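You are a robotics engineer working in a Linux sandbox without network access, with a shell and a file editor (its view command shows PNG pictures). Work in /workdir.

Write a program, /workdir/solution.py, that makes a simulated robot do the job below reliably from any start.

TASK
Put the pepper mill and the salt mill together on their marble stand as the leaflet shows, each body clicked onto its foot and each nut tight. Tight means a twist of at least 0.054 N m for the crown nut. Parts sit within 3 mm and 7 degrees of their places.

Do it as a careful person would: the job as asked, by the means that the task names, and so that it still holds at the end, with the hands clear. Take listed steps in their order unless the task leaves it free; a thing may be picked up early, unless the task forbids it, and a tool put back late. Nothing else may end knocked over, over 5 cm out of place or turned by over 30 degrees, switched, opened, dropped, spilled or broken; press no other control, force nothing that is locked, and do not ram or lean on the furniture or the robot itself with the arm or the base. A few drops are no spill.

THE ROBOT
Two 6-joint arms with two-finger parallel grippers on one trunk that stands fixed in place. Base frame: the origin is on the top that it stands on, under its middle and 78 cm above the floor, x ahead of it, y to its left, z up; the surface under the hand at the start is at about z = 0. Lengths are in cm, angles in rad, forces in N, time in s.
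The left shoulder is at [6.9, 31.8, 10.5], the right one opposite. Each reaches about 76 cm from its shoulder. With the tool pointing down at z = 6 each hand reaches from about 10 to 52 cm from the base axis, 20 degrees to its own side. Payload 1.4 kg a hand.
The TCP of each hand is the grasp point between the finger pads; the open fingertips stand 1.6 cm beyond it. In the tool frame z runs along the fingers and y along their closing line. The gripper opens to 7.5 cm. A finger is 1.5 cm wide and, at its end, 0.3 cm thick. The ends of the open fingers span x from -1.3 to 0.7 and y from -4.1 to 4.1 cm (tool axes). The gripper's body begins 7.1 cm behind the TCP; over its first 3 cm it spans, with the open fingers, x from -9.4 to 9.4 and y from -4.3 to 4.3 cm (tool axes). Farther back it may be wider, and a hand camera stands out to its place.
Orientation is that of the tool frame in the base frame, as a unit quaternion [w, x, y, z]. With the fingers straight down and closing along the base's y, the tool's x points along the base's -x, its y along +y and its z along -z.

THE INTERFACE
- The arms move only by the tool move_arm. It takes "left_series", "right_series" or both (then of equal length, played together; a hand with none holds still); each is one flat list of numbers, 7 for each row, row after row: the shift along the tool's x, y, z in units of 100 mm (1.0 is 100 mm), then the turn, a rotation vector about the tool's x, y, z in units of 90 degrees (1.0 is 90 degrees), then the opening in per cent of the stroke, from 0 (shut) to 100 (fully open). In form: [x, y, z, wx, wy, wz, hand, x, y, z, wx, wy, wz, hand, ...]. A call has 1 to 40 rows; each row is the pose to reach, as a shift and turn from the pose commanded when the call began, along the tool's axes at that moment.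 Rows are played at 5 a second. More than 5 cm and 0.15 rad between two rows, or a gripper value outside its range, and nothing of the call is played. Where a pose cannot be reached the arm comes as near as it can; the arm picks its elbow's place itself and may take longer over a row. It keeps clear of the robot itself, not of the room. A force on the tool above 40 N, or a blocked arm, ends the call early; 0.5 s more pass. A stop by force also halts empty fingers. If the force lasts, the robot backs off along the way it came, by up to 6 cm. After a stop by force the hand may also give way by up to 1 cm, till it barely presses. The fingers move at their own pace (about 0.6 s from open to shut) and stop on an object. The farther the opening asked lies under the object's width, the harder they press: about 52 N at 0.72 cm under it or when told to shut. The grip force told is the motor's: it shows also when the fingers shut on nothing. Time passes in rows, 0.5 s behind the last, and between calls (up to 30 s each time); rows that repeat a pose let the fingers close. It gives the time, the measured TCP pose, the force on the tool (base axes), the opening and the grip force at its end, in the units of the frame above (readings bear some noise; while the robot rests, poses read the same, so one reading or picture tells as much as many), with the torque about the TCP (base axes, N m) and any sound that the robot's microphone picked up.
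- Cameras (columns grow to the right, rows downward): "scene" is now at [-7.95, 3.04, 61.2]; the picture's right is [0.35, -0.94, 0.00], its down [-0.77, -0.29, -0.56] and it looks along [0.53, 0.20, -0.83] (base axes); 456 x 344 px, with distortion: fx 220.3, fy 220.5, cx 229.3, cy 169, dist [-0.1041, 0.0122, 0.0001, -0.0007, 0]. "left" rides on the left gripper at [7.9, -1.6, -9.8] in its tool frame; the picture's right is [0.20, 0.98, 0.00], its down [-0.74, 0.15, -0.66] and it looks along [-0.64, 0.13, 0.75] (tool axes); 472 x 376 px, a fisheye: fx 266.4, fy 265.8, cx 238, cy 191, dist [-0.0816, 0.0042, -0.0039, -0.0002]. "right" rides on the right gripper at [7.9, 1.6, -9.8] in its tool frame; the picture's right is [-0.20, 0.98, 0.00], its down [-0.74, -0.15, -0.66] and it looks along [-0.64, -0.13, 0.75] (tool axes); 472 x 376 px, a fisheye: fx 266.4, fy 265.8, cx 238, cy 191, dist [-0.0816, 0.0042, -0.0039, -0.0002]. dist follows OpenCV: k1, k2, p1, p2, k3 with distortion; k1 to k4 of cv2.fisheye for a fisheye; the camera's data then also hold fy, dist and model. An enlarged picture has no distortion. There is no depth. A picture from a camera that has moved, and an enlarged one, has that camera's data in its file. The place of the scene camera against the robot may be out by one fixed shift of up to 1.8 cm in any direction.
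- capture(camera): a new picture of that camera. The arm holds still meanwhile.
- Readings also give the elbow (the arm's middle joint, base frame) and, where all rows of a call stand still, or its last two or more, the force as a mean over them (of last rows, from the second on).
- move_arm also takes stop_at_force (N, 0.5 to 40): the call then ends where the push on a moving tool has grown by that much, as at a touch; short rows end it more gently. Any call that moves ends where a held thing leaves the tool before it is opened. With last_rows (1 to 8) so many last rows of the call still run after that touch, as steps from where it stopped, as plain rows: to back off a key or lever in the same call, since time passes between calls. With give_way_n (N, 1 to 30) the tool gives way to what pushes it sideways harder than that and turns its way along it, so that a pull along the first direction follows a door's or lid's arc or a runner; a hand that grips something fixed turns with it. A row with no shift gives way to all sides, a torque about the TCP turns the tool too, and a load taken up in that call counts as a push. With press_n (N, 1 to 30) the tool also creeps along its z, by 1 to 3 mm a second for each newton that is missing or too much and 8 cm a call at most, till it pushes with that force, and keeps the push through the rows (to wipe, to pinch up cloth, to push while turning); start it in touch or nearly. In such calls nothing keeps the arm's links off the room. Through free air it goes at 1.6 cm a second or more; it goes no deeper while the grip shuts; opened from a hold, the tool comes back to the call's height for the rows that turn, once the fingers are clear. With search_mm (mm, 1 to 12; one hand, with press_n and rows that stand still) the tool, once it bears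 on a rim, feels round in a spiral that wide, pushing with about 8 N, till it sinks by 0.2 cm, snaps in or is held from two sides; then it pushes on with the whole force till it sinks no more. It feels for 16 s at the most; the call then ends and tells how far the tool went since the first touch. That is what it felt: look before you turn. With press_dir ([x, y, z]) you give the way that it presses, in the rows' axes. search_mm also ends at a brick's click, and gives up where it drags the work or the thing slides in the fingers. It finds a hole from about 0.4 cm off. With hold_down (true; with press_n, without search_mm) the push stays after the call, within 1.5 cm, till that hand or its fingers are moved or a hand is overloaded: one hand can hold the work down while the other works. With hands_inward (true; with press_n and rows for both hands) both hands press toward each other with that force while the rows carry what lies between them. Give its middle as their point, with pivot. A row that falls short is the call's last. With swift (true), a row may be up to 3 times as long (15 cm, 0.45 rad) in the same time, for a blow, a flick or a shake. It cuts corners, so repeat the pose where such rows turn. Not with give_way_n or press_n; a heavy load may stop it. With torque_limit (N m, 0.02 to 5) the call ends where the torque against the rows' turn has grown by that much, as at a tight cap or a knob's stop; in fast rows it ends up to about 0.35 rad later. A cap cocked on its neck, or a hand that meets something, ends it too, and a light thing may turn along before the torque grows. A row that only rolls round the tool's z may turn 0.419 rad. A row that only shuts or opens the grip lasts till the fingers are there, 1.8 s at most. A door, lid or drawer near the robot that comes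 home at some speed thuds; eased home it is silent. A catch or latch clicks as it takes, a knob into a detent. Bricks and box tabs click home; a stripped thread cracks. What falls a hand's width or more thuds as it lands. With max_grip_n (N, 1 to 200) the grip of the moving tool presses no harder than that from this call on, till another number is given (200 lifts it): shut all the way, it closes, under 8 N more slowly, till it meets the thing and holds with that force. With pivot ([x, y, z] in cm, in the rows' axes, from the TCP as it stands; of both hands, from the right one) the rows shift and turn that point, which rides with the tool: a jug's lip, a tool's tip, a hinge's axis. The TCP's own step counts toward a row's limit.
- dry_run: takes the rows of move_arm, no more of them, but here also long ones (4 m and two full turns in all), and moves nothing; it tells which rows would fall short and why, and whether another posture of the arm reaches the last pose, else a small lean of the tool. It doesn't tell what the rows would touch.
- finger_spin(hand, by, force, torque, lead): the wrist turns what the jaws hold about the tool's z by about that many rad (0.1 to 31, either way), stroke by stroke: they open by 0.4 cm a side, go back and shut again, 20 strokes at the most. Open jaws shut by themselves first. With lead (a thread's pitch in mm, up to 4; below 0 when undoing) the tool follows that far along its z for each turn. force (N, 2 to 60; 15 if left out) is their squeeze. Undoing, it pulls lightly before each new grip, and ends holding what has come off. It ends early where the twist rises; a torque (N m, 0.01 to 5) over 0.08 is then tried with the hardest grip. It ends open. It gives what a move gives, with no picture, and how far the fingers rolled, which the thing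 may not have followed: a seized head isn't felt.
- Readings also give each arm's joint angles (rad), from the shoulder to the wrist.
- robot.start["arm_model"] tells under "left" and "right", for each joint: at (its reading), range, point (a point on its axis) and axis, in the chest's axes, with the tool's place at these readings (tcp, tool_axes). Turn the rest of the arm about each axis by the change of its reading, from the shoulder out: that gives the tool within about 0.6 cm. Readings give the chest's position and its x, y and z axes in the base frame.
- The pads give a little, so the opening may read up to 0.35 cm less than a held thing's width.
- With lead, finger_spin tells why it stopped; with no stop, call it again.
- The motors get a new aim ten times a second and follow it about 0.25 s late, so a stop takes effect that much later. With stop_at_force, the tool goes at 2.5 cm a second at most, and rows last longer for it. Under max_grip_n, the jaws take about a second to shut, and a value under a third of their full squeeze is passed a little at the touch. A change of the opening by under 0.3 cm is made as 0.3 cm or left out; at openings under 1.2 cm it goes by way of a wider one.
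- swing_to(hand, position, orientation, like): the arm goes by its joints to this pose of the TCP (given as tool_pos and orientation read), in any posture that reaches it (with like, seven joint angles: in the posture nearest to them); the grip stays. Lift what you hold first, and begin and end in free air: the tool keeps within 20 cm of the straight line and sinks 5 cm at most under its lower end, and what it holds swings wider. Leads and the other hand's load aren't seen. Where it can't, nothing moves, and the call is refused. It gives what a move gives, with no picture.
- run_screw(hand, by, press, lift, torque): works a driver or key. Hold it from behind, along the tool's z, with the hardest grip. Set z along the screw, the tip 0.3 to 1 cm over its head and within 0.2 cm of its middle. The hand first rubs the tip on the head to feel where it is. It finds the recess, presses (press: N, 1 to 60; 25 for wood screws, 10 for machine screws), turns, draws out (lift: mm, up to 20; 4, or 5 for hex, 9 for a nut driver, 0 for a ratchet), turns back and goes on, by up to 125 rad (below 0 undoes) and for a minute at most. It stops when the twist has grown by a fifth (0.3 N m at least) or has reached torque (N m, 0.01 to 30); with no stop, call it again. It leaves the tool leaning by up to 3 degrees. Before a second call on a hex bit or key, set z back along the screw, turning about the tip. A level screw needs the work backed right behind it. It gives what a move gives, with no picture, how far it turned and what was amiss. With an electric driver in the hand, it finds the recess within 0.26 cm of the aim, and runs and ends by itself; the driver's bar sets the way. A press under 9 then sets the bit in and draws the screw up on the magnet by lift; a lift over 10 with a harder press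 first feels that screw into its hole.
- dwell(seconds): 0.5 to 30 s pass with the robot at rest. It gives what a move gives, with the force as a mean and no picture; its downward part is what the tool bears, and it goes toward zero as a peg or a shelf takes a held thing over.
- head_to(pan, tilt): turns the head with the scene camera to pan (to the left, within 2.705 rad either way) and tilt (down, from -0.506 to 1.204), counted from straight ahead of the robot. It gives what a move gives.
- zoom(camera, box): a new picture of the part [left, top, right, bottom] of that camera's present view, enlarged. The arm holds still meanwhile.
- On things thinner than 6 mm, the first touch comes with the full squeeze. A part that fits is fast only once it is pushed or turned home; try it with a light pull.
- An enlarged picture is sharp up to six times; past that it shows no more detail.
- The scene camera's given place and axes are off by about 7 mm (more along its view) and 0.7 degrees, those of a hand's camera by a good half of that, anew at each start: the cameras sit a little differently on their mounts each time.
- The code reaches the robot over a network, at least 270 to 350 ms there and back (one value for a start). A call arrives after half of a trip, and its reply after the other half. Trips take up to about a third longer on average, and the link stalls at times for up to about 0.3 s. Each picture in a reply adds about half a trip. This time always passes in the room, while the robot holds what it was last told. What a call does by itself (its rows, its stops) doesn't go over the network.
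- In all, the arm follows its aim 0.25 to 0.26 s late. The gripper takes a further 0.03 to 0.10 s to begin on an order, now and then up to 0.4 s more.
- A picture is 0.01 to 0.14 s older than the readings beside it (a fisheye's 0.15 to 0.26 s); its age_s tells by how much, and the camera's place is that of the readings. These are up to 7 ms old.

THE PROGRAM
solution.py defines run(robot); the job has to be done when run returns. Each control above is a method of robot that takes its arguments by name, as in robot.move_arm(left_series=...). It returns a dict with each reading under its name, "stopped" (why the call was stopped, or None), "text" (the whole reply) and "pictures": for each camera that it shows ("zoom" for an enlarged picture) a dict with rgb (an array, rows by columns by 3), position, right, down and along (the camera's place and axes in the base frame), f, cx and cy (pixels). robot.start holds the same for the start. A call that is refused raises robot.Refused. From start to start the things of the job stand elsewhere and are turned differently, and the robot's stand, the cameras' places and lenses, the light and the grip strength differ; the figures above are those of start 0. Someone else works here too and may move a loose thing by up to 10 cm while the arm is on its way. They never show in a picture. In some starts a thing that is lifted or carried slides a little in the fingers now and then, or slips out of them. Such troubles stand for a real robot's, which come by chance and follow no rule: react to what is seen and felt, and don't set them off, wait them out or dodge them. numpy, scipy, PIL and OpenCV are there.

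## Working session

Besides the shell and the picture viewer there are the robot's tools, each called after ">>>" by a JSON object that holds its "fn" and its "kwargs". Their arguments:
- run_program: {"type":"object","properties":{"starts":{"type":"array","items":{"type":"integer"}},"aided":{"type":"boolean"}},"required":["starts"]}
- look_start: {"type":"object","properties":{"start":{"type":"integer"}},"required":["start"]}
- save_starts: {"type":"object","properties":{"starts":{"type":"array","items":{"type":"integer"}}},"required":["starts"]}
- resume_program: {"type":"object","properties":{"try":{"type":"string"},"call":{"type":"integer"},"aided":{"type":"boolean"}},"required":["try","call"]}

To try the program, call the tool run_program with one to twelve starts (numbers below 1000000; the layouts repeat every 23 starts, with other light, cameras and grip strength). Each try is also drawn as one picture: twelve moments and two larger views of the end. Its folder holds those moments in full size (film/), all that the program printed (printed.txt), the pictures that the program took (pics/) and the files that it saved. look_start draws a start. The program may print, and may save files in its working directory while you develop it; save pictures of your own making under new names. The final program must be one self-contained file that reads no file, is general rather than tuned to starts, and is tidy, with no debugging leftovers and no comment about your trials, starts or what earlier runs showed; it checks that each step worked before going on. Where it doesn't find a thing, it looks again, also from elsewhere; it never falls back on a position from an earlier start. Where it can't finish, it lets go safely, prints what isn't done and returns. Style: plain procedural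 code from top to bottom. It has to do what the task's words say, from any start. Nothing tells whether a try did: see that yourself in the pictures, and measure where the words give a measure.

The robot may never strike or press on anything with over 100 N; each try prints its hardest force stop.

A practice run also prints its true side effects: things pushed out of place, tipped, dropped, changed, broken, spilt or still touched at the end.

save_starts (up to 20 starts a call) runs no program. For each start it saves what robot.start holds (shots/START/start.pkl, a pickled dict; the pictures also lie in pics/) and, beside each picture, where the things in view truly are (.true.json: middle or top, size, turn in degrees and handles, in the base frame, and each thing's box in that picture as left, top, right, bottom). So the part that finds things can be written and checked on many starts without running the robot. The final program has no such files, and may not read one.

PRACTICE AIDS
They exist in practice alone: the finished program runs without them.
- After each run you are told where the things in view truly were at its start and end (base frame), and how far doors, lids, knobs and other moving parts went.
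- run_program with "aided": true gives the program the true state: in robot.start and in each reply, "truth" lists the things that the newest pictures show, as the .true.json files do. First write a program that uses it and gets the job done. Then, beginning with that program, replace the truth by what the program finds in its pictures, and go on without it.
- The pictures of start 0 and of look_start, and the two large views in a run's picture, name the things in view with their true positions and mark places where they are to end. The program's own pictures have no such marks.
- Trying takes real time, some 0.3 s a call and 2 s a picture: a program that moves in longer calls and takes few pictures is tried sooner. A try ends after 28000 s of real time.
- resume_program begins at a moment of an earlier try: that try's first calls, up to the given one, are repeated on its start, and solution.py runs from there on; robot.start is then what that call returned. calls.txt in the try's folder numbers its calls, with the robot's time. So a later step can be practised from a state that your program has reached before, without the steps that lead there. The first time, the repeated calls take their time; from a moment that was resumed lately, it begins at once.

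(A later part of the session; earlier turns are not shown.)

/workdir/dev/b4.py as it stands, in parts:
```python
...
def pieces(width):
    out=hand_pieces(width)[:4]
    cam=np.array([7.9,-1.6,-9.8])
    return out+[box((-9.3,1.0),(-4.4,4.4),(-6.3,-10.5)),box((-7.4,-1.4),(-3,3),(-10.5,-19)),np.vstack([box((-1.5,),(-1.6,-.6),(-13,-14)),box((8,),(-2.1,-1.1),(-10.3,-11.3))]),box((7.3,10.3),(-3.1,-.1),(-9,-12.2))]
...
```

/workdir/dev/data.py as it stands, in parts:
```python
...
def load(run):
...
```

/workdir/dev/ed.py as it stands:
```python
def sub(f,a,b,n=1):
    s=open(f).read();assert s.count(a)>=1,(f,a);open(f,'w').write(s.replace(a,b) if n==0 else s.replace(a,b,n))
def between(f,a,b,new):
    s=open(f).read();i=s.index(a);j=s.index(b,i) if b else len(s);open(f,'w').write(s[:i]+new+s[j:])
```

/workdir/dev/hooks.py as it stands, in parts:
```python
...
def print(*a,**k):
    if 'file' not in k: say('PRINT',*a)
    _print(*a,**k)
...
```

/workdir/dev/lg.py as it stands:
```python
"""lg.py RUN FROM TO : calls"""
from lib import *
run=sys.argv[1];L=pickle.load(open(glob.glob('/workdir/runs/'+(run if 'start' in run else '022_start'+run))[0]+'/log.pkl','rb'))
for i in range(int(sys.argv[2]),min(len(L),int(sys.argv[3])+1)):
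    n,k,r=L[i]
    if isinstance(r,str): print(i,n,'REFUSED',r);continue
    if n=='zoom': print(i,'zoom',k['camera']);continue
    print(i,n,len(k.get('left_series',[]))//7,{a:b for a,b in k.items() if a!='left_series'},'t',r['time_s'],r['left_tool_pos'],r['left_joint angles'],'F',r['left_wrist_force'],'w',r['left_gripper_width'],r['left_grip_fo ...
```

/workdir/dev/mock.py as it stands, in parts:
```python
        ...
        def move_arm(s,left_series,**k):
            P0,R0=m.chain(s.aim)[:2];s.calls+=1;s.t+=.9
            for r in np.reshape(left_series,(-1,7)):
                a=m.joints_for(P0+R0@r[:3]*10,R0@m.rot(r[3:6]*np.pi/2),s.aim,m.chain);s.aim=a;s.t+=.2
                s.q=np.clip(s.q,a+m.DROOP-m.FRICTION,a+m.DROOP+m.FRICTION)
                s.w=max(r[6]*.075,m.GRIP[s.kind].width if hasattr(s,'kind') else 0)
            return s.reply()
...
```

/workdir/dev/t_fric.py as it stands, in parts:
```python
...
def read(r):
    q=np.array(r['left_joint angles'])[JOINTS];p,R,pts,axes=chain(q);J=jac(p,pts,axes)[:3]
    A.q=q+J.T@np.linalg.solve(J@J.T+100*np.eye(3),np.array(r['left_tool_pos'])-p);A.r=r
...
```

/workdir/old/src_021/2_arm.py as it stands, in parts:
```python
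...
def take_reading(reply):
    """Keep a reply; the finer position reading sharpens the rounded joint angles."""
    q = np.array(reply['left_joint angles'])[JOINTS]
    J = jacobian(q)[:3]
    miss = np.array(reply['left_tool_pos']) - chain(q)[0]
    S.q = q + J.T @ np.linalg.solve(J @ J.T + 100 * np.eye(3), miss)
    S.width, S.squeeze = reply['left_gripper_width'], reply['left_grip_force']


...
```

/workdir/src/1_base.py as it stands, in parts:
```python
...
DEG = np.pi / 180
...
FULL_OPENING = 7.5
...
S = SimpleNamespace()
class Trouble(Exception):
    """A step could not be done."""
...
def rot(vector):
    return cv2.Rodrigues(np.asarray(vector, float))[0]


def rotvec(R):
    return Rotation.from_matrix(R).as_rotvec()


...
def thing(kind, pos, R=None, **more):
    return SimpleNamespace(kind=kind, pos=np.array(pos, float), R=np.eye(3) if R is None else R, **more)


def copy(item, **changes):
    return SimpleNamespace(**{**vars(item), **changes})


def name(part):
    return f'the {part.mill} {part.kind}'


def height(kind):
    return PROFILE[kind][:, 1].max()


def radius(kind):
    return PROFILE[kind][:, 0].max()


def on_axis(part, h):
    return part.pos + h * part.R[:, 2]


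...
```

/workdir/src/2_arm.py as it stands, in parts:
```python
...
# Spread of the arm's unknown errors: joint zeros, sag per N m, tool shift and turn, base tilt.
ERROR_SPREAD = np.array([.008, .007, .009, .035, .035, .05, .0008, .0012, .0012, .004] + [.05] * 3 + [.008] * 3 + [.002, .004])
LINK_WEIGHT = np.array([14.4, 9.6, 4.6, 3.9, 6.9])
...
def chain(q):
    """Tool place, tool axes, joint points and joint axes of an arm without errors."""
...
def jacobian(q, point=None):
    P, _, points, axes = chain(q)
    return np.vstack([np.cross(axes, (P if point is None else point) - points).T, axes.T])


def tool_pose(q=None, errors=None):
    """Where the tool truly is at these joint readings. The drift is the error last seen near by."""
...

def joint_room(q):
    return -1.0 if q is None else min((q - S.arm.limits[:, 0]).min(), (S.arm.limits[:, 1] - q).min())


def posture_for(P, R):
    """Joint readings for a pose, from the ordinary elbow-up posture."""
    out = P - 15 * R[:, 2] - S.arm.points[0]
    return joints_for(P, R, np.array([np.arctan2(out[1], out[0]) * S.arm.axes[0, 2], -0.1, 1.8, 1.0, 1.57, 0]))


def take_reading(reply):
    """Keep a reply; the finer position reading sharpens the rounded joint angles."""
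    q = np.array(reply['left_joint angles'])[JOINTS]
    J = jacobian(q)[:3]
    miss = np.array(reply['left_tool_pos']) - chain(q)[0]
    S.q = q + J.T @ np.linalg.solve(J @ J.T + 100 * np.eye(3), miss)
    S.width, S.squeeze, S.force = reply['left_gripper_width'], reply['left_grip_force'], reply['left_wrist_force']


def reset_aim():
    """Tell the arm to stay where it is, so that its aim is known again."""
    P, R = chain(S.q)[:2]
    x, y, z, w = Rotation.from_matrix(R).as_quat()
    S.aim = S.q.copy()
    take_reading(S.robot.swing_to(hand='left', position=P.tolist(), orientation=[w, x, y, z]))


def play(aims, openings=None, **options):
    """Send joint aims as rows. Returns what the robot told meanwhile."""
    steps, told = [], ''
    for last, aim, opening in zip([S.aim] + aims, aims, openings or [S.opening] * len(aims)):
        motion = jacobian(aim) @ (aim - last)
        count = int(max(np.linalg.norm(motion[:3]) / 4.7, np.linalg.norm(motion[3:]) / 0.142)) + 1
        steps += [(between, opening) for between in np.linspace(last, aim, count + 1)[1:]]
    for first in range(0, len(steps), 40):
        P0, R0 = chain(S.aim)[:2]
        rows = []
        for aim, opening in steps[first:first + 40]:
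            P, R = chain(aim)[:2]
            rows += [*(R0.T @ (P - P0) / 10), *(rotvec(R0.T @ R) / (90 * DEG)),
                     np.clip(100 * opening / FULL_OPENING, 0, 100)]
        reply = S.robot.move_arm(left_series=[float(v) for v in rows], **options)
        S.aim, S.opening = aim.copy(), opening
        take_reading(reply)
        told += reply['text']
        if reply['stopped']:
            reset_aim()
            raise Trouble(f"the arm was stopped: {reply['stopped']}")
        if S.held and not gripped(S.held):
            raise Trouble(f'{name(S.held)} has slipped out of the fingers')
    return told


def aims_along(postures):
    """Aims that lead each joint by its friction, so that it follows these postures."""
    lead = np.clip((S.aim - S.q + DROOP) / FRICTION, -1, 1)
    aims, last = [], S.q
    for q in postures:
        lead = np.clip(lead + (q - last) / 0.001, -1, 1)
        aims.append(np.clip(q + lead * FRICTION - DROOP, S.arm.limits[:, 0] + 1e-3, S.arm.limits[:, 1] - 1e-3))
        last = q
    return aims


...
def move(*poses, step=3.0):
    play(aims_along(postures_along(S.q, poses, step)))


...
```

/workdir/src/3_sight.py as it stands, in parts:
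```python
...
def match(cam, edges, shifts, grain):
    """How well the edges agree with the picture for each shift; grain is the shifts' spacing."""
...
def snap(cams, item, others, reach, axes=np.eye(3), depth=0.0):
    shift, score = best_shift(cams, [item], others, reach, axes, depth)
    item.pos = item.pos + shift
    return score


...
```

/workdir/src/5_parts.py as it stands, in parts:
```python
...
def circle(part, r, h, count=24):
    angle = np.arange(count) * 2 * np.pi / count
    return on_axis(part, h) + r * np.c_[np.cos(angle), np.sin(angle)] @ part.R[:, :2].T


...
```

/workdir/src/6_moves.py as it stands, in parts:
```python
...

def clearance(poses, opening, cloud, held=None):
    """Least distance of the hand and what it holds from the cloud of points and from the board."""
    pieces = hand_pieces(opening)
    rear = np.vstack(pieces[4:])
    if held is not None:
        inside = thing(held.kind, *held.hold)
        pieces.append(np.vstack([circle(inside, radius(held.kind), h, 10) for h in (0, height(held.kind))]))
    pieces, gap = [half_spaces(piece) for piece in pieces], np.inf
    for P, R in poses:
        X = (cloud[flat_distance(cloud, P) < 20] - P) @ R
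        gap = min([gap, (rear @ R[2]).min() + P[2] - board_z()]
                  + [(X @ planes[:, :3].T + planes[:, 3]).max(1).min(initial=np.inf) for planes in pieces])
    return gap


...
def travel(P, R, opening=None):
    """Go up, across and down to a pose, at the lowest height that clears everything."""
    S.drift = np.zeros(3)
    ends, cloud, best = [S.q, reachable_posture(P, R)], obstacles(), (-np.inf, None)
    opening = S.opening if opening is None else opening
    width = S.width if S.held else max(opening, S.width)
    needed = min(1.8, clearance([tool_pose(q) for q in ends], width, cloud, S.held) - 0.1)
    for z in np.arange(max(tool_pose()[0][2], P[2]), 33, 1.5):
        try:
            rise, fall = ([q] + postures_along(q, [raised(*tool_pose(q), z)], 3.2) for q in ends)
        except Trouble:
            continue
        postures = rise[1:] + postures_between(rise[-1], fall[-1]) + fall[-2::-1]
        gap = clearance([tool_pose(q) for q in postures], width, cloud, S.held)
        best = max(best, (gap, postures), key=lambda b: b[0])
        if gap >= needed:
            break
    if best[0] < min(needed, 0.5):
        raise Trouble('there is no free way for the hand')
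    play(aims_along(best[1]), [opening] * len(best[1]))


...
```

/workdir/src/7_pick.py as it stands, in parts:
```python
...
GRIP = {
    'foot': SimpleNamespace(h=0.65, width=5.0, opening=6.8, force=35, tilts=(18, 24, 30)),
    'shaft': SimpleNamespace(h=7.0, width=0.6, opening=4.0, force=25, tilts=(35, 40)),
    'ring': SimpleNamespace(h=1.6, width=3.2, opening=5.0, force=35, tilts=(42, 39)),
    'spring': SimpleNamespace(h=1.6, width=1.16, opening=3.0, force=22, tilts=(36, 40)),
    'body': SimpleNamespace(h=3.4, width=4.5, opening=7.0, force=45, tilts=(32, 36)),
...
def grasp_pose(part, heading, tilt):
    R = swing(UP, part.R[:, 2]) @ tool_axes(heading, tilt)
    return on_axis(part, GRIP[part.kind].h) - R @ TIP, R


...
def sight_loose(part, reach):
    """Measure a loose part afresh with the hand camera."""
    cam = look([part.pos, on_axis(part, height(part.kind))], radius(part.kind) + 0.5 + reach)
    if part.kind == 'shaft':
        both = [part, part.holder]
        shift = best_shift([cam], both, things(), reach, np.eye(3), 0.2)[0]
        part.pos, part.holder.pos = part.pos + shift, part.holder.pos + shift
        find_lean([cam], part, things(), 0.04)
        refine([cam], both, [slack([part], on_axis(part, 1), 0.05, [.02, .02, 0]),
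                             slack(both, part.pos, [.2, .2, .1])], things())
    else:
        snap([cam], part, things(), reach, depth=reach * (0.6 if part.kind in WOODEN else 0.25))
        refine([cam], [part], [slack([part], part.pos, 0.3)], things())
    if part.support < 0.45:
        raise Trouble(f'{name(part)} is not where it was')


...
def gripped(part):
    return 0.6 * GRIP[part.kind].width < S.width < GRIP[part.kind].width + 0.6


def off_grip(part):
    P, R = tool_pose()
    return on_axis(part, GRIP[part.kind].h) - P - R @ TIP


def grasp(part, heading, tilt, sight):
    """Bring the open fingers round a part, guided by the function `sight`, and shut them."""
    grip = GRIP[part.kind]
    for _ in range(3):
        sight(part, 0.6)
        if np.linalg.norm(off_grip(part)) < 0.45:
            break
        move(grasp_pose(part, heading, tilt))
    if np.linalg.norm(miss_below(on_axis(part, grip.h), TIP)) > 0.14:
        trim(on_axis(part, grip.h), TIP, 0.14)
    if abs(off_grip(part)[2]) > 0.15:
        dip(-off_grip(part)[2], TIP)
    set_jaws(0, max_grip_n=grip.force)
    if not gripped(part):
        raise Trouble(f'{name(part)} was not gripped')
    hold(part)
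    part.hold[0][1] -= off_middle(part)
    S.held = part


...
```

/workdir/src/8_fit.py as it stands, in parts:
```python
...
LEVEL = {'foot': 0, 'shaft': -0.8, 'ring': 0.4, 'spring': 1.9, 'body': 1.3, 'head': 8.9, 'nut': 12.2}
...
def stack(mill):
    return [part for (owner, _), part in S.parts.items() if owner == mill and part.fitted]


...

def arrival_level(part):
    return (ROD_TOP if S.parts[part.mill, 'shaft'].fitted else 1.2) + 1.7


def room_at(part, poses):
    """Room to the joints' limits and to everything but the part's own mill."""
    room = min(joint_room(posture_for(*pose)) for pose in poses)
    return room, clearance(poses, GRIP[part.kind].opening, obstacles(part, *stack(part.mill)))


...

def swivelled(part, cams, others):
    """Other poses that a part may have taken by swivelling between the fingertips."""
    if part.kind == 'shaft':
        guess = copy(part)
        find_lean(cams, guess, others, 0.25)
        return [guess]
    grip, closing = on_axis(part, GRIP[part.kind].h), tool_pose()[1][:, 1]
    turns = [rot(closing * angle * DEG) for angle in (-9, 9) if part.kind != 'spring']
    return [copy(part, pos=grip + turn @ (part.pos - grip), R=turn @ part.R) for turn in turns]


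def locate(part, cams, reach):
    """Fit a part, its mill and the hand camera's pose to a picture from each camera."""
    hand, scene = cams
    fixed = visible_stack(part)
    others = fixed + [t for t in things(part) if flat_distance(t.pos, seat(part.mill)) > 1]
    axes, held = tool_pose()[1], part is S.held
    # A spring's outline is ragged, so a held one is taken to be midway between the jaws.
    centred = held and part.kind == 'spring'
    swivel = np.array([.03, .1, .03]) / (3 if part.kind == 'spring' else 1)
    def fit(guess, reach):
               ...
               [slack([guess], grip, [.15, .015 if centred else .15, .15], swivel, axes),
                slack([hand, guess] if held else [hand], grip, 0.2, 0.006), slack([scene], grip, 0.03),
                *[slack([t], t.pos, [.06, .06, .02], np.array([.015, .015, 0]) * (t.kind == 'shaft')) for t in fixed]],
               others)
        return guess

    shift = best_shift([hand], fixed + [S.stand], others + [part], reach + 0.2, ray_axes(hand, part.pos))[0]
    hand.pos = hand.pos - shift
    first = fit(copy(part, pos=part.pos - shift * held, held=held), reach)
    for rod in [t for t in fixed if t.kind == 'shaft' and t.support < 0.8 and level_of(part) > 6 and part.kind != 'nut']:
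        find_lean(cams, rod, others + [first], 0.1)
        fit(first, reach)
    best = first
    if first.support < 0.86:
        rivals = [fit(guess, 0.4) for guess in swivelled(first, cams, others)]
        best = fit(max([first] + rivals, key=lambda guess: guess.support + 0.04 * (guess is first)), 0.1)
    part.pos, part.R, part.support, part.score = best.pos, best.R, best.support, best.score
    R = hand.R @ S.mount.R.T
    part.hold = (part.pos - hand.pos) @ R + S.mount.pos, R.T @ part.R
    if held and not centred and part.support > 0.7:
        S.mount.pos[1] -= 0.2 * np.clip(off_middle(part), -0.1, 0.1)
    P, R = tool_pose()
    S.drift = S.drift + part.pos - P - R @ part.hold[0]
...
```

```bash
cd /workdir/dev; cat > tx.py <<'E'
import pickle,glob,re,collections,sys
C=collections.Counter();ex={}
for d in sorted(glob.glob(f'/workdir/runs/{sys.argv[1]}_start*')):
    for i,(n,k,r) in enumerate(pickle.load(open(d+'/log.pkl','rb'))):
        t=r if isinstance(r,str) else r.get('text','')
        for l in t.split('\n'):
            if re.match(r'(time_s|left_|right_|chest|head pan)',l): continue
            key=re.sub(r'-?[\d.]+','#',l)[:150];C[key]+=1;ex.setdefault(key,[]).append((d[-7:],i,l[:260]))
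for k,c in C.most_common(): print(c,ex[k][0], ex[k][-1] if c>1 and 'reach' in k else '')
E
python3 tx.py 022 | cut -c1-520; cd ..; grep -h stroke runs/022_start10/trace.txt | head -40
```

```text
3082 ('_start0', 2, "left joints allow a turn about the tool's z of: [1.571, -1.571]") 
2920 ('_start0', 4, '1.85 times; it has an f, cx and cy of its own') 
14 ('_start0', 283, 'heard: snap') 
5 ('start11', 444, 'stopped in row 34 (left hand): the held thing left the tool; the commanded pose is now the measured one') 
4 ('_start2', 188, "left hand out of reach, approached as far as the arm can: row 7 (row 7: the arm would meet the robot's body; short by 1.2 cm and 0.035 rad)") ('_start8', 439, "left hand out of reach, approached as far as the arm can: row 6 (row 6: the arm would meet the robot's body; short by 0.3 cm and 0.0 rad)")
3 ('start13', 507, 'heard: thud') 
3 ('_start2', 198, 'left hand out of reach, approached as far as the arm can: row 2 (row 2: joint 4 at its end (1 is at the shoulder); short by 2.0 cm and 0.122 rad)') ('_start2', 200, 'left hand out of reach, approached as far as the arm can: row 26 (row 26: joint 4 at its end (1 is at the shoulder); short by 0.3 cm and 0.052 rad)')
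1 ('_start2', 202, "left hand out of reach, approached as far as the arm can: row 4 (row 4: the arm can't take that pose from this posture; short by 0.4 cm and 0.017 rad)") 
[393 881s] stroke 0 0.463 1.61 22.6 [0.07, -0.04, 0.05] [-2.6, -2.4, -0.1]
[394 891s] stroke 1 0.462 1.61 22.0 [0.05, -0.06, 0.03] [-2.5, -1.0, 0.1]
[395 901s] stroke 2 0.442 1.59 23.1 [0.03, -0.03, 0.03] [-2.4, -1.5, -0.7]
[396 910s] stroke 3 0.483 1.59 23.1 [0.04, -0.06, 0.03] [-2.9, -2.2, 0.5]
[397 920s] stroke 4 0.483 1.61 22.9 [0.03, -0.04, 0.06] [-2.6, -2.5, 0.7]
[400 931s] stroke 5 0.504 1.61 22.5 [0.01, -0.09, 0.05] [-3.0, -2.1, 0.3]
[401 940s] stroke 6 0.503 1.59 22.2 [-0.01, -0.06, 0.05] [-2.5, -1.6, 0.3]
[402 950s] stroke 7 0.484 1.59 22.1 [0.0, -0.02, 0.05] [-2.7, -1.7, -0.5]
[403 959s] stroke 8 0.483 1.59 22.0 [0.0, -0.06, 0.03] [-3.4, -1.7, 0.6]
[404 969s] stroke 9 0.502 1.61 21.7 [0.0, -0.01, 0.09] [-2.6, -2.1, 0.2]
[407 980s] stroke 10 0.49 1.61 22.3 [0.01, -0.02, 0.03] [-2.2, -2.3, 0.5]
[408 989s] stroke 11 0.469 1.59 22.1 [0.01, -0.05, 0.05] [-2.9, -2.0, -0.5]
[409 999s] stroke 12 0.469 1.59 22.1 [-0.01, -0.07, 0.05] [-3.1, -1.3, -0.4]
[410 1008s] stroke 13 0.517 1.61 21.9 [0.02, -0.05, 0.06] [-2.9, -2.0, 1.0]
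[411 1018s] stroke 14 0.499 1.61 22.4 [-0.01, -0.08, 0.08] [-3.2, -2.1, -0.1]
[414 1029s] stroke 15 0.496 1.61 21.7 [-0.03, -0.05, 0.08] [-2.1, -2.1, 0.4]
[415 1038s] stroke 16 0.496 1.59 22.5 [0.02, 0.0, 0.09] [-2.8, -1.1, -0.3]
[416 1048s] stroke 17 0.504 1.59 21.6 [-0.03, -0.04, 0.03] [-2.6, -3.0, -0.3]
[417 1057s] stroke 18 0.555 1.61 23.1 [0.06, -0.01, 0.18] [-2.5, -1.2, 0.1]
[418 1067s] stroke 19 0.615 1.61 23.8 [0.07, -0.05, 0.13] [-2.4, -2.0, 0.1]
[421 1078s] stroke 20 0.58 1.61 23.1 [0.05, -0.01, 0.08] [-2.7, -2.5, 0.4]
[456 1154s] stroke 0 0.449 1.59 22.6 [0.02, -0.06, 0.04] [-3.0, -1.2, -0.2]
[457 1164s] stroke 1 0.519 1.59 23.1 [0.0, -0.02, 0.07] [-2.9, -1.6, -0.3]
[458 1173s] stroke 2 0.498 1.59 21.9 [0.02, -0.07, 0.06] [-3.3, -1.0, -0.8]
[459 1182s] stroke 3 0.469 1.61 22.1 [0.01, -0.03, 0.08] [-2.6, -1.4, -0.3]
[460 1192s] stroke 4 0.347 1.61 21.6 [0.01, -0.01, 0.04] [-3.0, -1.4, 0.3]
[463 1204s] stroke 5 0.495 1.59 21.9 [-0.02, -0.05, 0.04] [-3.1, -1.3, 0.1]
[464 1213s] stroke 6 0.516 1.59 21.7 [0.01, -0.01, 0.09] [-3.3, -0.9, -0.9]
[465 1222s] stroke 7 0.465 1.59 22.8 [0.0, -0.04, 0.09] [-3.2, -1.3, 0.3]
[466 1232s] stroke 8 0.485 1.61 22.3 [0.0, -0.04, 0.05] [-2.5, -1.9, -0.1]
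[467 1241s] stroke 9 0.515 1.61 22.2 [-0.02, -0.04, 0.04] [-3.5, -0.4, -0.8]
[470 1252s] stroke 10 0.499 1.59 20.4 [-0.01, -0.02, 0.05] [-2.8, -0.8, 0.2]
[471 1262s] stroke 11 0.379 1.59 22.5 [0.02, 0.01, 0.06] [-3.4, -1.6, 1.2]
[472 1271s] stroke 12 0.498 1.61 22.3 [0.0, -0.03, 0.07] [-2.5, -0.9, 0.1]
[473 1280s] stroke 13 0.498 1.61 22.1 [0.02, -0.05, 0.1] [-2.8, -1.5, 0.4]
[474 1290s] stroke 14 0.397 1.59 22.0 [0.03, -0.06, 0.04] [-3.4, -1.1, -0.7]
[477 1301s] stroke 15 0.515 1.59 23.1 [-0.02, -0.02, 0.09] [-4.3, -0.5, -0.4]
[478 1310s] stroke 16 0.494 1.59 21.6 [0.01, -0.07, 0.07] [-3.1, -1.0, -0.2]
[479 1320s] stroke 17 0.513 1.61 22.1 [0.0, -0.06, 0.06] [-2.4, -1.5, -0.8]
[480 1329s] stroke 18 0.634 1.61 23.0 [0.05, -0.03, 0.22] [-3.6, -1.2, 0.9]
```

```bash
cd /workdir; cat dev/ed.py; cat > /tmp/e1.py <<'E'
exec(open('dev/ed.py').read())
f='src/2_arm.py'
sub(f,"ERROR_SPREAD = np.array([.008, .007, .009, .035, .035, .05, .0008, .0012, .0012, .004] + [.05] * 3 + [.008] * 3 + [.002, .004])",
"ERROR_SPREAD = np.array([.008, .007, .009, .035, .035, .05, .0008, .0012, .0012, .004,\n                         .05, .05, .05, .008, .008, .008, .002, .004])")
between(f,"def joint_room(q):","def posture_for",'''def joint_room(q):
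    """How far a posture is from the joints' limits and from bringing the hand camera against the upper arm."""
    if q is None:
        return -1.0
    P, R, points, _ = chain(q)
    camera, upper = P + R @ [8.7, -1.5, -10.4] - points[1], points[2] - points[1]
    gap = np.linalg.norm(camera - np.clip(camera @ upper / (upper @ upper), 0, 1) * upper)
    return min((q - S.arm.limits[:, 0]).min(), (S.arm.limits[:, 1] - q).min(), (gap - 6.6) / 25)


''')
between(f,"def play(aims","def aims_along",'''def play(aims, openings=None, **options):
    """Send joint aims as rows. Returns what the robot told meanwhile."""
    steps, rows, (P0, R0) = [], [], chain(S.aim)[:2]
    for last, aim, opening in zip([S.aim] + aims, aims, openings or [S.opening] * len(aims)):
        motion = jacobian(aim) @ (aim - last)
        count = int(max(np.linalg.norm(motion[:3]) / 4.7, np.linalg.norm(motion[3:]) / 0.142)) + 1
        steps += [(between, opening) for between in np.linspace(last, aim, count + 1)[1:]]
    for aim, opening in steps[:40]:
        P, R = chain(aim)[:2]
        rows += [*(R0.T @ (P - P0) / 10), *(rotvec(R0.T @ R) / (90 * DEG)), 100 * opening / FULL_OPENING]
    reply = S.robot.move_arm(left_series=[float(v) for v in rows], **options)
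    S.aim, S.opening, told = aim.copy(), opening, reply['text']
    take_reading(reply)
    fell_short = 'out of reach' in told
    if reply['stopped'] or fell_short:
        reset_aim()
    if S.held and not gripped(S.held):
        raise Trouble(f'{name(S.held)} has slipped out of the fingers')
    if reply['stopped'] and 'left the tool' not in told:
        raise Trouble(f"the arm was stopped: {reply['stopped']}")
    if fell_short and np.linalg.norm(chain(S.q)[0] - P) > 2:
        raise Trouble('a pose is out of reach')
    if steps[40:] and not reply['stopped']:
        told += play(*map(list, zip(*steps[40:])), **options)
    return told


''')
E
python3 /tmp/e1.py; cd dev; python3 lg.py 6 156 160 | cut -c1-400
```

```text
def sub(f,a,b,n=1):
    s=open(f).read();assert s.count(a)>=1,(f,a);open(f,'w').write(s.replace(a,b) if n==0 else s.replace(a,b,n))
def between(f,a,b,new):
    s=open(f).read();i=s.index(a);j=s.index(b,i) if b else len(s);open(f,'w').write(s[:i]+new+s[j:])
156 move_arm 3 {'max_grip_n': 35} t 351.8 [26.72, 54.16, 6.4] [-0.642, 0.154, 0.0, 1.941, 1.005, 2.244, 1.536] F [-0.4, 0.0, 0.0] w 3.08 35.3 []
157 move_arm 6 {} t 353.9 [26.68, 54.09, 9.53] [-0.641, 0.136, 0.0, 1.834, 1.141, 2.244, 1.538] F [-0.4, -0.2, -2.2] w 3.08 35.6 []
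158 move_arm 40 {} t 358.2 [27.15, 54.06, 24.31] [-0.63, 0.042, 0.0, 1.361, 1.445, 2.229, 1.175] F [0.4, -0.2, -1.0] w 0.0 46.3 ['heard: thud', 'stopped in row 11 (left hand): the held thing left the tool; the commanded pose is now the measured one']
159 swing_to 0 {'hand': 'left', 'position': [27.153765669049747, 54.06062864084744, 24.311224119882535], 'orientation': [np.float64(-0.2185892210003642), np.float64(0.7641242450823069), np.float64(-0.5430027108388982), np.float64(-0.2710736921234825)]} t 359.3 [27.11, 54.09, 24.31] [-0.632, 0.042, 0.0, 1.361, 1.445, 2.231, 1.173] F [1.3, -0.2, 1.2] w 0.0 46.4 []
160 move_arm 3 {} t 361.0 [27.1, 54.11, 24.32] [-0.632, 0.042, 0.0, 1.361, 1.447, 2.231, 1.173] F [-0.4, 0.6, -1.1] w 1.4 0.0 []
```

```bash
cd /workdir; cat > /tmp/e2.py <<'E'
exec(open('dev/ed.py').read())
f='src/2_arm.py'
sub(f,"if reply['stopped'] and 'left the tool' not in told:","if reply['stopped'] and (S.held or 'left the tool' not in told):")
sub(f,"    S.width, S.squeeze, S.force = reply['left_gripper_width'], reply['left_grip_force'], reply['left_wrist_force']",
"    S.width, S.squeeze = reply['left_gripper_width'], reply['left_grip_force']\n    S.force, S.torque = reply['left_wrist_force'], reply['left_wrist_torque']")
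f='src/6_moves.py'
sub(f,'''def clearance(poses''','''def slide_room(part):
    """A long part may slide down between the fingers without falling out of them."""
    return 0.9 if height(part.kind) > 5 else 0.0


def clearance(poses''')
sub(f,'''        inside = thing(held.kind, *held.hold)
        pieces.append(np.vstack([circle(inside, radius(held.kind), h, 10) for h in (0, height(held.kind))]))''',
'''        inside, ends = thing(held.kind, *held.hold), (-slide_room(held), height(held.kind))
        pieces.append(np.vstack([circle(inside, radius(held.kind), h, 10) for h in ends]))''')
sub(f,"np.arange(max(tool_pose()[0][2], P[2]), 33, 1.5)","np.arange(min(tool_pose()[0][2], P[2]), 33, 1.5)")
sub(f,'''        gap = clearance([tool_pose(q) for q in postures], width, cloud, S.held)
''','''        if min(map(joint_room, postures)) < -0.03:
            continue
        gap = clearance([tool_pose(q) for q in postures], width, cloud, S.held)
''')
f='src/7_pick.py'
sub(f,"    if part.support < 0.45:\n        raise Trouble(f'{name(part)} is not where","    if part.support < (0.65 if part.kind == 'shaft' else 0.58):\n        raise Trouble(f'{name(part)} is not where")
sub(f,'''        move(grasp_pose(part, heading, tilt))
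    if np.linalg''','''        move(grasp_pose(part, heading, tilt))
    if np.linalg.norm(off_grip(part)) > 1:
        raise Trouble(f'the hand does not come to {name(part)}')
    if np.linalg''')
f='src/8_fit.py'
between(f,"def arrival_level","def room_at",'''def arrival_level(part):
    return max([1.2] + [LEVEL[t.kind] + height(t.kind) for t in stack(part.mill)]) + 1.7 + slide_room(part)


''')
between(f,"def swivelled","def locate",'''def slipped(part, cams, others):
    """The likeliest poses that a part may have taken by sliding and swivelling between the fingertips."""
    grip, axes, guesses = on_axis(part, GRIP[part.kind].h), tool_pose()[1], []
    for angle in np.arange(-40, 41, 4) if part.kind == 'shaft' else np.arange(-27, 28, 9):
        turn = rot(axes[:, 1] * angle * DEG)
        guess = copy(part, pos=grip + turn @ (part.pos - grip), R=turn @ part.R)
        guess.score = snap(cams, guess, others, 1.8 if part.held else 0.4, axes[:, [0, 2, 1]])
        guesses.append(guess)
    return sorted(guesses, key=lambda guess: -guess.score)[:2]


''')
sub(f,'''    first = fit(copy(part, pos=part.pos - shift * held, held=held), reach)
''','''    supposed = copy(part, pos=part.pos - shift * held, held=held)
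    first = fit(copy(supposed), reach)
''')
sub(f,"swivelled(first, cams, others)","slipped(supposed, cams, others)")
sub(f,"rivals = [fit(guess, 0.4) for","rivals = [fit(guess, 0.3) for")
E
python3 /tmp/e2.py; cd dev; export OMP_NUM_THREADS=1; MAXN=10 SHOW=14 timeout 570 python3 ev_watch.py 022 new shaft,foot,ring
```

```text
shaft 119 bad 0 mean [-0.02  0.    0.05] std [0.06 0.04 0.04] support [0.87 0.89 0.91 0.93] score [0.44 0.46 0.51 0.55]
foot 109 bad 0 mean [-0.07 -0.03  0.06] std [0.05 0.04 0.06] support [0.67 0.7  0.75 0.79] score [0.36 0.38 0.4  0.42]
ring 74 bad 0 mean [-0.01 -0.   -0.  ] std [0.04 0.03 0.03] support [0.76 0.82 0.87 0.9 ] score [0.49 0.57 0.65 0.69]
203
```

```bash
cd /workdir/dev; export OMP_NUM_THREADS=1; MAXN=12 SHOW=14 timeout 570 python3 ev_watch.py 022 new spring,body,head,nut; cd ..; for s in 0 3 11 13 8; do echo == $s; grep -E "PRINT|stroke (1[6-9]|2)|sits|watch nut" runs/022_start$s/trace.txt | cut -c1-170 | tail -22; done
```

```text
spring 66 bad 3 mean [0.01 0.01 0.01] std [0.06 0.04 0.07] support [0.57 0.67 0.8  0.85] score [0.2  0.23 0.26 0.3 ]
     0 211 [ 0.16 -0.03  0.01] lean 9 1 s 0.92 0.31 held 15.1
     10 211 [ 0.16 -0.05 -0.08] lean 10 0 s 0.87 0.26 held 14.6
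     3 265 [-0.14  0.15 -0.03] lean 9 1 s 0.92 0.24 held 14.0
body 63 bad 1 mean [ 0.01 -0.    0.  ] std [0.05 0.04 0.04] support [0.8  0.82 0.87 0.9 ] score [0.45 0.5  0.55 0.59]
     0 266 [ 0.02  0.04 -0.5 ] lean 3 2 s 0.84 0.51 held 14.2
head 68 bad 0 mean [ 0.    0.01 -0.  ] std [0.07 0.04 0.05] support [0.81 0.83 0.87 0.91] score [0.49 0.51 0.57 0.61]
nut 77 bad 3 mean [-0.01  0.    0.04] std [0.05 0.06 0.05] support [0.56 0.72 0.86 0.91] score [0.19 0.23 0.46 0.52]
     11 483 [-0.29 -0.16 -0.12] lean 1 0 s 0.78 0.42 held 13.7
     11 486 [-0.55 -0.33 -0.5 ] lean 1 0 s 0.78 0.44 held 13.4
     13 535 [-0.29  0.54 -0.96] lean 0 1 s 0.66 0.41 held 14.0
209
== 0
[322 732s] PRINT the pepper head is not where it was; trying again
[342 781s] PRINT the pepper head is not where it was; trying again
[362 833s] PRINT the pepper head is not where it was; trying again
[382 888s] PRINT the pepper head is not where it was; trying again
[382 888s] PRINT Stopped: the pepper head could not be fitted. Not done: pepper head, salt head, pepper nut, salt nut
== 3
[948 2142s] watch nut d [-0.32 -0.13 -0.  ] L 13.67 off [ 0.43 -0.04] lean [ 7.8 -2.1] tip [-0.22 -0.07] s 0.86 0.6 [0.9, 0.6] | E[-0.36 -0.08 -0.04] y-106 t11 L13.6
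[951 2146s] watch nut d [0.34 0.1  0.01] L 13.74 off [0.52 0.09] lean [ 4.7 -1.1] tip [0.14 0.04] s 0.8 0.64 [0.9, 0.6] | E[-0.01  0.06 -0.06] y-105 t6 L13.7
[956 2158s] watch nut d [-0.15  0.1  -0.  ] L 13.79 off [-0.03  0.22] lean [-0.3 -0.3] tip [0.08 0.01] s 0.92 0.64 [1.0, 0.5] | E[-0.03  0.02 -0.01] y-105 t2 L13.8
[959 2164s] watch nut d [-0.01  0.02  0.01] L 13.84 off [0.   0.14] lean [-0.2 -0. ] tip [0.09 0.01] s 0.95 0.62 [0.9, 0.5] | E[0.   0.04 0.04] y-105 t2 L13.8
[962 2168s] watch nut d [-0.27 -0.2  -0.12] L 13.7 off [0.68 0.04] lean [-1.6  0.3] tip [-0.23 -0.11] s 0.82 0.52 [0.9, 0.6] | E[-0.34 -0.06 -0.2 ] y-106 t1 L13.9
[965 2173s] watch nut d [0.09 0.16 0.09] L 14.04 off [0.87 0.17] lean [0.3 0.3] tip [ 0.1  -0.03] s 0.93 0.73 [1.0, 0.5] | E[-0.03  0.06  0.04] y-105 t3 L14.0
[969 2180s] watch nut d [-0.07  0.05  0.03] L 13.87 off [-0.12 -0.09] lean [ 0.9 -0.3] tip [ 0.09 -0.  ] s 0.93 0.62 [1.0, 0.5] | E[-0.3   0.01  0.07] y-104 t3 L13.8
[972 2184s] watch nut d [-0.15 -0.19 -0.09] L 13.7 off [ 0.71 -0.06] lean [ 2.5 -1.1] tip [-0.23 -0.01] s 0.81 0.45 [0.9, 0.5] | E[-0.46 -0.09 -0.1 ] y-104 t4 L13.8
[975 2189s] watch nut d [0.33 0.04 0.17] L 13.98 off [ 0.86 -0.13] lean [ 0.9 -0.2] tip [0.13 0.02] s 0.81 0.62 [1.0, 0.5] | E[-0.13  0.05 -0.02] y-104 t3 L13.9
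[980 2200s] watch nut d [ 0.01  0.18 -0.09] L 13.81 off [-0.15  0.18] lean [ 0.3 -0.8] tip [0.1  0.03] s 0.88 0.59 [0.9, 0.6] | E[-0.04  0.07  0.01] y-104 t2 L13.8
[984 2210s] watch nut d [-0.   -0.04 -0.01] L 13.8 off [-0.15  0.12] lean [ 0.  -0.7] tip [ 0.04 -0.01] s 0.89 0.56 [1.0, 0.6] | E[-0.05  0.01  0.  ] y-104 t2 L13.8
[988 2218s] watch nut d [-0.   -0.02 -0.  ] L 13.8 off [-0.16  0.09] lean [ 0.  -0.9] tip [ 0.04 -0.01] s 0.87 0.56 [1.0, 0.6] | E[-0.06 -0.02 -0.  ] y-104 t2 L13.8
[992 2227s] watch nut d [ 0.03 -0.05  0.02] L 13.81 off [-0.15  0.11] lean [ 0.4 -1.5] tip [0.07 0.01] s 0.86 0.55 [1.0, 0.6] | E[-0.04 -0.01  0.01] y-105 t2 L13.8
[996 2237s] watch nut d [-0.03 -0.   -0.02] L 13.79 off [-0.18  0.09] lean [-0.1 -1.6] tip [ 0.02 -0.02] s 0.87 0.56 [1.0, 0.6] | E[-0.08 -0.03 -0.01] y-105 t2 L13.8
[999 2241s] watch nut d [-0.18 -0.16 -0.16] L 13.66 off [0.79 0.05] lean [-1.1 -1.4] tip [-0.15 -0.06] s 0.8 0.46 [0.9, 0.6] | E[-0.23 -0.18 -0.24] y-106 t1 L13.9
[1002 2245s] watch nut d [0.03 0.14 0.23] L 14.13 off [0.91 0.31] lean [ 0.2 -0.3] tip [-0.12  0.03] s 0.81 0.71 [1.0, 0.6] | E[-0.09 -0.01  0.03] y-104 t2 L14.1
[1007 2256s] watch nut d [ 0.05  0.05 -0.07] L 13.84 off [ 0.04 -0.  ] lean [-0.1  0.3] tip [ 0.11 -0.04] s 0.87 0.6 [0.9, 0.6] | E[-0.16 -0.    0.04] y-103 t2 L13.8
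[1011 2265s] watch nut d [ 0.    0.03 -0.  ] L 13.93 off [ 0.14 -0.2 ] lean [-0.2  0.6] tip [ 0.12 -0.04] s 0.87 0.64 [0.9, 0.6] | E[-0.16  0.01  0.03] y-103 t2 L13.9
[1014 2269s] watch nut d [-0.42 -0.09 -0.06] L 13.72 off [ 0.55 -0.15] lean [1.9 0.2] tip [-0.21 -0.09] s 0.83 0.54 [1.0, 0.6] | E[-0.53 -0.16 -0.08] y-103 t3 L13.8
[1017 2274s] watch nut d [0.44 0.1  0.13] L 14.16 off [ 0.87 -0.08] lean [0.6 0.3] tip [ 0.07 -0.  ] s 0.84 0.66 [1.0, 0.6] | E[-0.12  0.    0.06] y-103 t3 L14.1
[1017 2274s] PRINT the pepper nut does not go in; trying again
[1017 2274s] PRINT Stopped: the pepper nut could not be fitted. Not done: pepper nut, salt nut
== 11
[821 1732s] watch nut d [0.01 0.02 0.02] L 13.8 off [ 0.08 -0.05] lean [ 2.  -0.1] tip [ 0.06 -0.01] s 0.96 0.51 [0.9, 0.6] | E[-0.2  -0.05 -0.  ] y-157 t2 L13.8
[824 1736s] watch nut d [-0.17 -0.1   0.07] L 13.73 off [0.48 0.02] lean [ 5.4 -1. ] tip [-0.07  0.01] s 0.87 0.5 [0.9, 0.6] | E[-0.24 -0.1  -0.07] y-157 t4 L13.7
[827 1741s] watch nut d [ 0.14 -0.04 -0.09] L 13.84 off [0.43 0.13] lean [ 1.  -0.7] tip [ 0.09 -0.05] s 0.85 0.48 [0.9, 0.6] | E[-0.36 -0.18 -0.06] y-157 t1 L13.9
[831 1751s] watch nut d [0.04 0.06 0.02] L 13.78 off [0.22 0.15] lean [ 0.4 -0.4] tip [ 0.07 -0.01] s 0.9 0.48 [0.9, 0.5] | E[-0.18 -0.06 -0.02] y-158 t1 L13.8
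[835 1759s] watch nut d [0.02 0.02 0.01] L 13.78 off [0.18 0.14] lean [ 0.4 -0.3] tip [ 0.02 -0.04] s 0.86 0.52 [0.9, 0.6] | E[-0.12 -0.06 -0.02] y-158 t1 L13.8
[839 1767s] watch nut d [ 0.04 -0.01 -0.02] L 13.77 off [0.11 0.09] lean [ 0.6 -0.4] tip [ 0.01 -0.06] s 0.92 0.49 [0.9, 0.6] | E[-0.08 -0.11 -0.03] y-158 t1 L13.8
[843 1776s] watch nut d [-0.05  0.04 -0.01] L 13.78 off [-0.01  0.08] lean [ 0.8 -0.6] tip [ 0.02 -0.05] s 0.9 0.54 [0.9, 0.5] | E[-0.1  -0.13 -0.02] y-159 t1 L13.8
[846 1780s] watch nut d [-0.17 -0.08  0.09] L 13.76 off [0.48 0.12] lean [ 2.  -0.7] tip [ 0.1  -0.01] s 0.82 0.44 [1.0, 0.7] | E[-0.29 -0.19 -0.04] y-159 t1 L13.8
[849 1786s] watch nut d [-0.2  -0.17 -0.17] L 13.58 off [ 0.92 -0.05] lean [1.3 0.4] tip [ 0.18 -0.02] s 0.76 0.41 [1.0, 0.5] | E[-0.57 -0.34 -0.32] y-159 t5 L13.8
[852 1790s] watch nut d [0.15 0.39 0.24] L 14.05 off [1.07 0.25] lean [ 3.8 -0.8] tip [ 0.07 -0.01] s 0.93 0.67 [0.9, 0.5] | E[-0.37 -0.07  0.05] y-156 t4 L13.9
[857 1800s] watch nut d [-0.06 -0.1  -0.  ] L 13.9 off [-0.18 -0.25] lean [ 2.  -0.1] tip [0.13 0.02] s 0.89 0.49 [0.9, 0.6] | E[-0.35 -0.05  0.1 ] y-157 t2 L13.8
[860 1804s] watch nut d [-0.   -0.16 -0.21] L 13.59 off [ 0.76 -0.28] lean [ 3.  -0.5] tip [-0.04  0.08] s 0.85 0.42 [1.0, 0.6] | E[-0.39 -0.19 -0.21] y-157 t4 L13.8
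[863 1808s] watch nut d [0.29 0.14 0.08] L 13.98 off [ 0.92 -0.07] lean [ 0.9 -0.2] tip [ 0.1 -0. ] s 0.94 0.66 [0.9, 0.6] | E[-0.16 -0.07 -0.02] y-156 t1 L14.0
[867 1814s] watch nut d [ 0.07  0.02 -0.05] L 13.73 off [-0.23  0.03] lean [1.3 0.3] tip [ 0.06 -0.01] s 0.9 0.46 [0.9, 0.6] | E[ 0.08 -0.17 -0.07] y-157 t2 L13.8
[871 1823s] watch nut d [-0.05 -0.02 -0.  ] L 13.74 off [-0.34  0.  ] lean [1.7 0.2] tip [ 0.06 -0.01] s 0.9 0.44 [0.9, 0.5] | E[-0.02 -0.09 -0.06] y-157 t2 L13.8
[874 1827s] watch nut d [-0.2  -0.23 -0.18] L 13.47 off [ 0.52 -0.04] lean [1.6 0. ] tip [0.04 0.  ] s 0.84 0.45 [1.0, 0.6] | E[-0.26 -0.34 -0.43] y-157 t1 L13.9
[877 1831s] watch nut d [0.18 0.21 0.22] L 14.22 off [0.65 0.15] lean [-1.6  1. ] tip [ 0.05 -0.02] s 0.97 0.66 [0.9, 0.6] | E[-0.17 -0.13 -0.08] y-156 t2 L14.2
[882 1841s] watch nut d [-0.04 -0.    0.02] L 13.91 off [ 0.1  -0.14] lean [2.6 0.1] tip [ 0.08 -0.01] s 0.9 0.54 [0.9, 0.6] | E[-0.06 -0.14  0.01] y-156 t2 L13.9
[885 1844s] watch nut d [-0.45 -0.09  0.03] L 13.74 off [ 0.52 -0.06] lean [3.7 0.1] tip [-0.01  0.15] s 0.94 0.49 [1.0, 0.6] | E[-0.53 -0.16 -0.06] y-156 t2 L13.8
[888 1848s] watch nut d [0.04 0.19 0.18] L 14.21 off [0.32 0.3 ] lean [-1.  -0.1] tip [ 0.04 -0.05] s 0.97 0.68 [0.9, 0.7] | E[-0.7  -0.    0.11] y-157 t2 L14.0
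[888 1848s] PRINT the pepper nut does not go in; trying again
[888 1848s] PRINT Stopped: the pepper nut could not be fitted. Not done: pepper nut, salt nut
== 13
[486 1208s] stroke 16 0.415 1.59 21.5 [0.06, -0.03, 0.02] [-2.3, -1.3, 0.4]
[487 1217s] stroke 17 0.414 1.59 21.1 [0.02, -0.05, 0.07] [-3.0, -1.6, 0.4]
[488 1226s] stroke 18 0.434 1.59 21.6 [0.08, -0.03, 0.04] [-3.5, -2.1, 0.5]
[489 1235s] stroke 19 0.205 1.59 21.9 [0.05, -0.07, 0.05] [-4.6, -1.5, 0.8]
[491 1235s] watch nut d [-0.03 -0.11 -0.19] L 12.32 off [-0.05  0.09] lean [1.6 0.1] tip [0. 0.] s 0.91 0.51 [1.0, 0.0] | E[-0.03 -0.11  0.02] y-20 t1 L12.3
[492 1246s] stroke 20 0.444 1.59 21.2 [0.03, -0.09, 0.03] [-3.7, -1.1, -0.1]
[493 1255s] stroke 21 0.534 1.59 21.7 [0.07, 0.0, 0.12] [-3.5, -1.7, -0.3]
[494 1264s] stroke 22 0.545 1.59 21.8 [0.04, -0.05, 0.12] [-3.3, -1.8, -0.1]
[495 1273s] stroke 23 0.534 1.59 21.7 [0.05, -0.03, 0.16] [-3.6, -1.3, 0.7]
[499 1276s] watch nut d [-0.14  0.15  0.25] L 12.45 off [-0.14  0.15] lean [ 1.  -0.1] tip [0. 0.] s 0.74 0.39 [1.0, 0.0] | E[-0.03 -0.05  0.25] y-147 t1 L12.2
[499 1276s] PRINT the pepper nut does not sit in its place; taking it again
[503 1283s] watch nut d [-0.11 -0.06 -0.13] L 12.32 off [-0.25  0.08] lean [0.5 0.2] tip [0. 0.] s 0.85 0.49 [1.0, 0.0] | E[-0.14 -0.11  0.12] y-147 t1 L12.2
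[505 1292s] PRINT the pepper nut does not come to its place; trying again
[508 1298s] PRINT the arm was stopped: stopped in row 7 (left hand): the held thing left the tool; the commanded pose is now the measured one; trying again
[535 1350s] watch nut d [-0.12  0.61 -0.87] L 14.07 off [-0.19  0.76] lean [-0.6  0.6] tip [-0.03 -0.02] s 0.66 0.41 [0.9, 0.2] | E[-0.3   0.57 -0.93] y-120 t1 L15.0
[539 1358s] watch nut d [-0.04  0.42  0.02] L 14.07 off [-0.33  0.45] lean [1.1 0.3] tip [0.   0.06] s 0.77 0.38 [0.9, 0.1] | E[-0.32  1.05 -0.93] y-120 t1 L15.0
[543 1369s] watch nut d [-0.03  0.12  0.09] L 14.27 off [-0.27  0.1 ] lean [0.5 1.9] tip [0.07 0.07] s 0.77 0.4 [0.9, 0.2] | E[-0.36  1.22 -0.83] y-121 t1 L15.1
[546 1375s] watch nut d [-0.09 -0.33  0.19] L 12.99 off [ 0.14 -0.18] lean [2.3 2.9] tip [ 0.01 -0.06] s 0.73 0.31 [0.9, 0.2] | E[-0.43  0.86 -0.61] y-120 t2 L13.6
[549 1380s] watch nut d [-0.05 -0.13 -0.07] L 12.36 off [ 0.22 -0.33] lean [4.5 1.9] tip [-0.03 -0.04] s 0.66 0.36 [0.9, 0.0] | E[-0.52  0.7  -0.74] y-120 t3 L13.1
[551 1396s] PRINT the pepper nut is not between the fingers; trying again
[570 1436s] PRINT the pepper nut is not where it was; trying again
[570 1436s] PRINT Stopped: the pepper nut could not be fitted. Not done: pepper nut, salt nut
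== 8
[493 1186s] watch nut d [-0.07  0.08  0.08] L 13.19 off [ 0.41 -0.14] lean [ 5.1 -2.8] tip [ 0.08 -0.03] s 0.87 0.33 [0.9, 0.9] | E[-0.01  0.02  0.08] y-136 t3 L13.1
[496 1189s] watch nut d [ 0.   -0.    0.01] L 13.17 off [ 0.79 -0.29] lean [ 4.3 -1.8] tip [0.01 0.13] s 0.78 0.29 [0.9, 0.5] | E[-0.04  0.09  0.07] y-136 t3 L13.1
[499 1194s] watch nut d [ 0.2  -0.3  -0.21] L 13.82 off [ 1.08 -0.54] lean [-0.5  1.1] tip [0.06 0.  ] s 0.7 0.29 [0.9, 0.7] | E[-0.02 -0.01 -0.08] y-137 t1 L13.9
[504 1206s] watch nut d [-0.12  0.21  0.09] L 14.79 off [-0.36  0.49] lean [ 1.7 -2. ] tip [0.03 0.01] s 0.88 0.35 [0.9, 0.8] | E[-0.04 -0.04 -0.01] y-137 t2 L14.8
[509 1216s] watch nut d [0.01 0.03 0.01] L 14.89 off [-0.27  0.16] lean [ 1.2 -1.1] tip [0.07 0.01] s 0.66 0.23 [0.9, 0.8] | E[ 0.04  0.04 -0.01] y-137 t0 L14.9
[514 1228s] watch nut d [-0.   -0.08 -0.01] L 14.65 off [-0.18  0.15] lean [ 1. -1.] tip [0.06 0.01] s 0.7 0.19 [0.9, 0.8] | E[0.03 0.03 0.05] y-137 t0 L14.7
[518 1236s] watch nut d [-0.05  0.03  0.02] L 14.26 off [-0.3   0.19] lean [ 1.2 -1.3] tip [0.05 0.01] s 0.77 0.19 [0.9, 0.8] | E[ 0.02 -0.03  0.06] y-137 t0 L14.2
[521 1242s] watch nut d [0.02 0.08 0.06] L 12.91 off [0.27 0.01] lean [ 2.8 -1.8] tip [0.07 0.16] s 0.85 0.42 [0.9, 0.7] | E[0.01 0.09 0.1 ] y-137 t1 L12.8
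[525 1275s] stroke 2 0.51 1.57 20.8 [0.01, -0.03, 0.08] [-4.5, 1.0, -0.6]
[529 1293s] watch nut d [-0.35 -0.11 -0.18] L 12.72 off [-0.08 -0.1 ] lean [ 2.5 -1.1] tip [-0.02 -0.01] s 0.86 0.42 [0.9, 0.1] | E[ 0.05 -0.01  0.02] y18 t1 L12.7
[536 1341s] watch nut d [ 0.06  0.24 -0.12] L 12.6 off [-0.02  0.14] lean [ 2.3 -1.9] tip [-0. -0.] s 0.85 0.56 [0.9, 0.0] | E[0.01 0.02 0.1 ] y-158 t0 L12.5
[543 1389s] watch nut d [-0.01 -0.08 -0.17] L 12.43 off [-0.03  0.07] lean [ 1.5 -0.1] tip [0. 0.] s 0.86 0.55 [0.9, 0.0] | E[-0.01  0.06  0.03] y26 t0 L12.4
[545 1409s] stroke 16 0.558 1.59 21.5 [-0.02, -0.03, 0.05] [-3.5, 0.7, 0.0]
[546 1418s] stroke 17 0.56 1.59 20.7 [-0.01, -0.02, 0.06] [-4.4, -0.2, -1.3]
[547 1427s] stroke 18 0.52 1.59 21.3 [0.0, -0.04, 0.05] [-4.1, 0.4, -1.0]
[548 1436s] stroke 19 0.629 1.59 21.2 [0.0, -0.03, 0.19] [-3.1, -0.4, 0.0]
[550 1436s] watch nut d [ 0.05  0.14 -0.14] L 12.29 off [0.02 0.2 ] lean [ 1.6 -1. ] tip [0. 0.] s 0.83 0.47 [0.9, 0.0] | E[-0.05 -0.01  0.09] y-147 t1 L12.2
[552 1450s] PRINT the arm was stopped: stopped in row 31 (left hand): the held thing left the tool; the commanded pose is now the measured one; trying again
[571 1487s] PRINT the salt nut is not where it was; trying again
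[589 1527s] PRINT the salt nut is not where it was; trying again
[607 1566s] PRINT the salt nut is not where it was; trying again
[607 1566s] PRINT Stopped: the salt nut could not be fitted. Not done: salt nut
```

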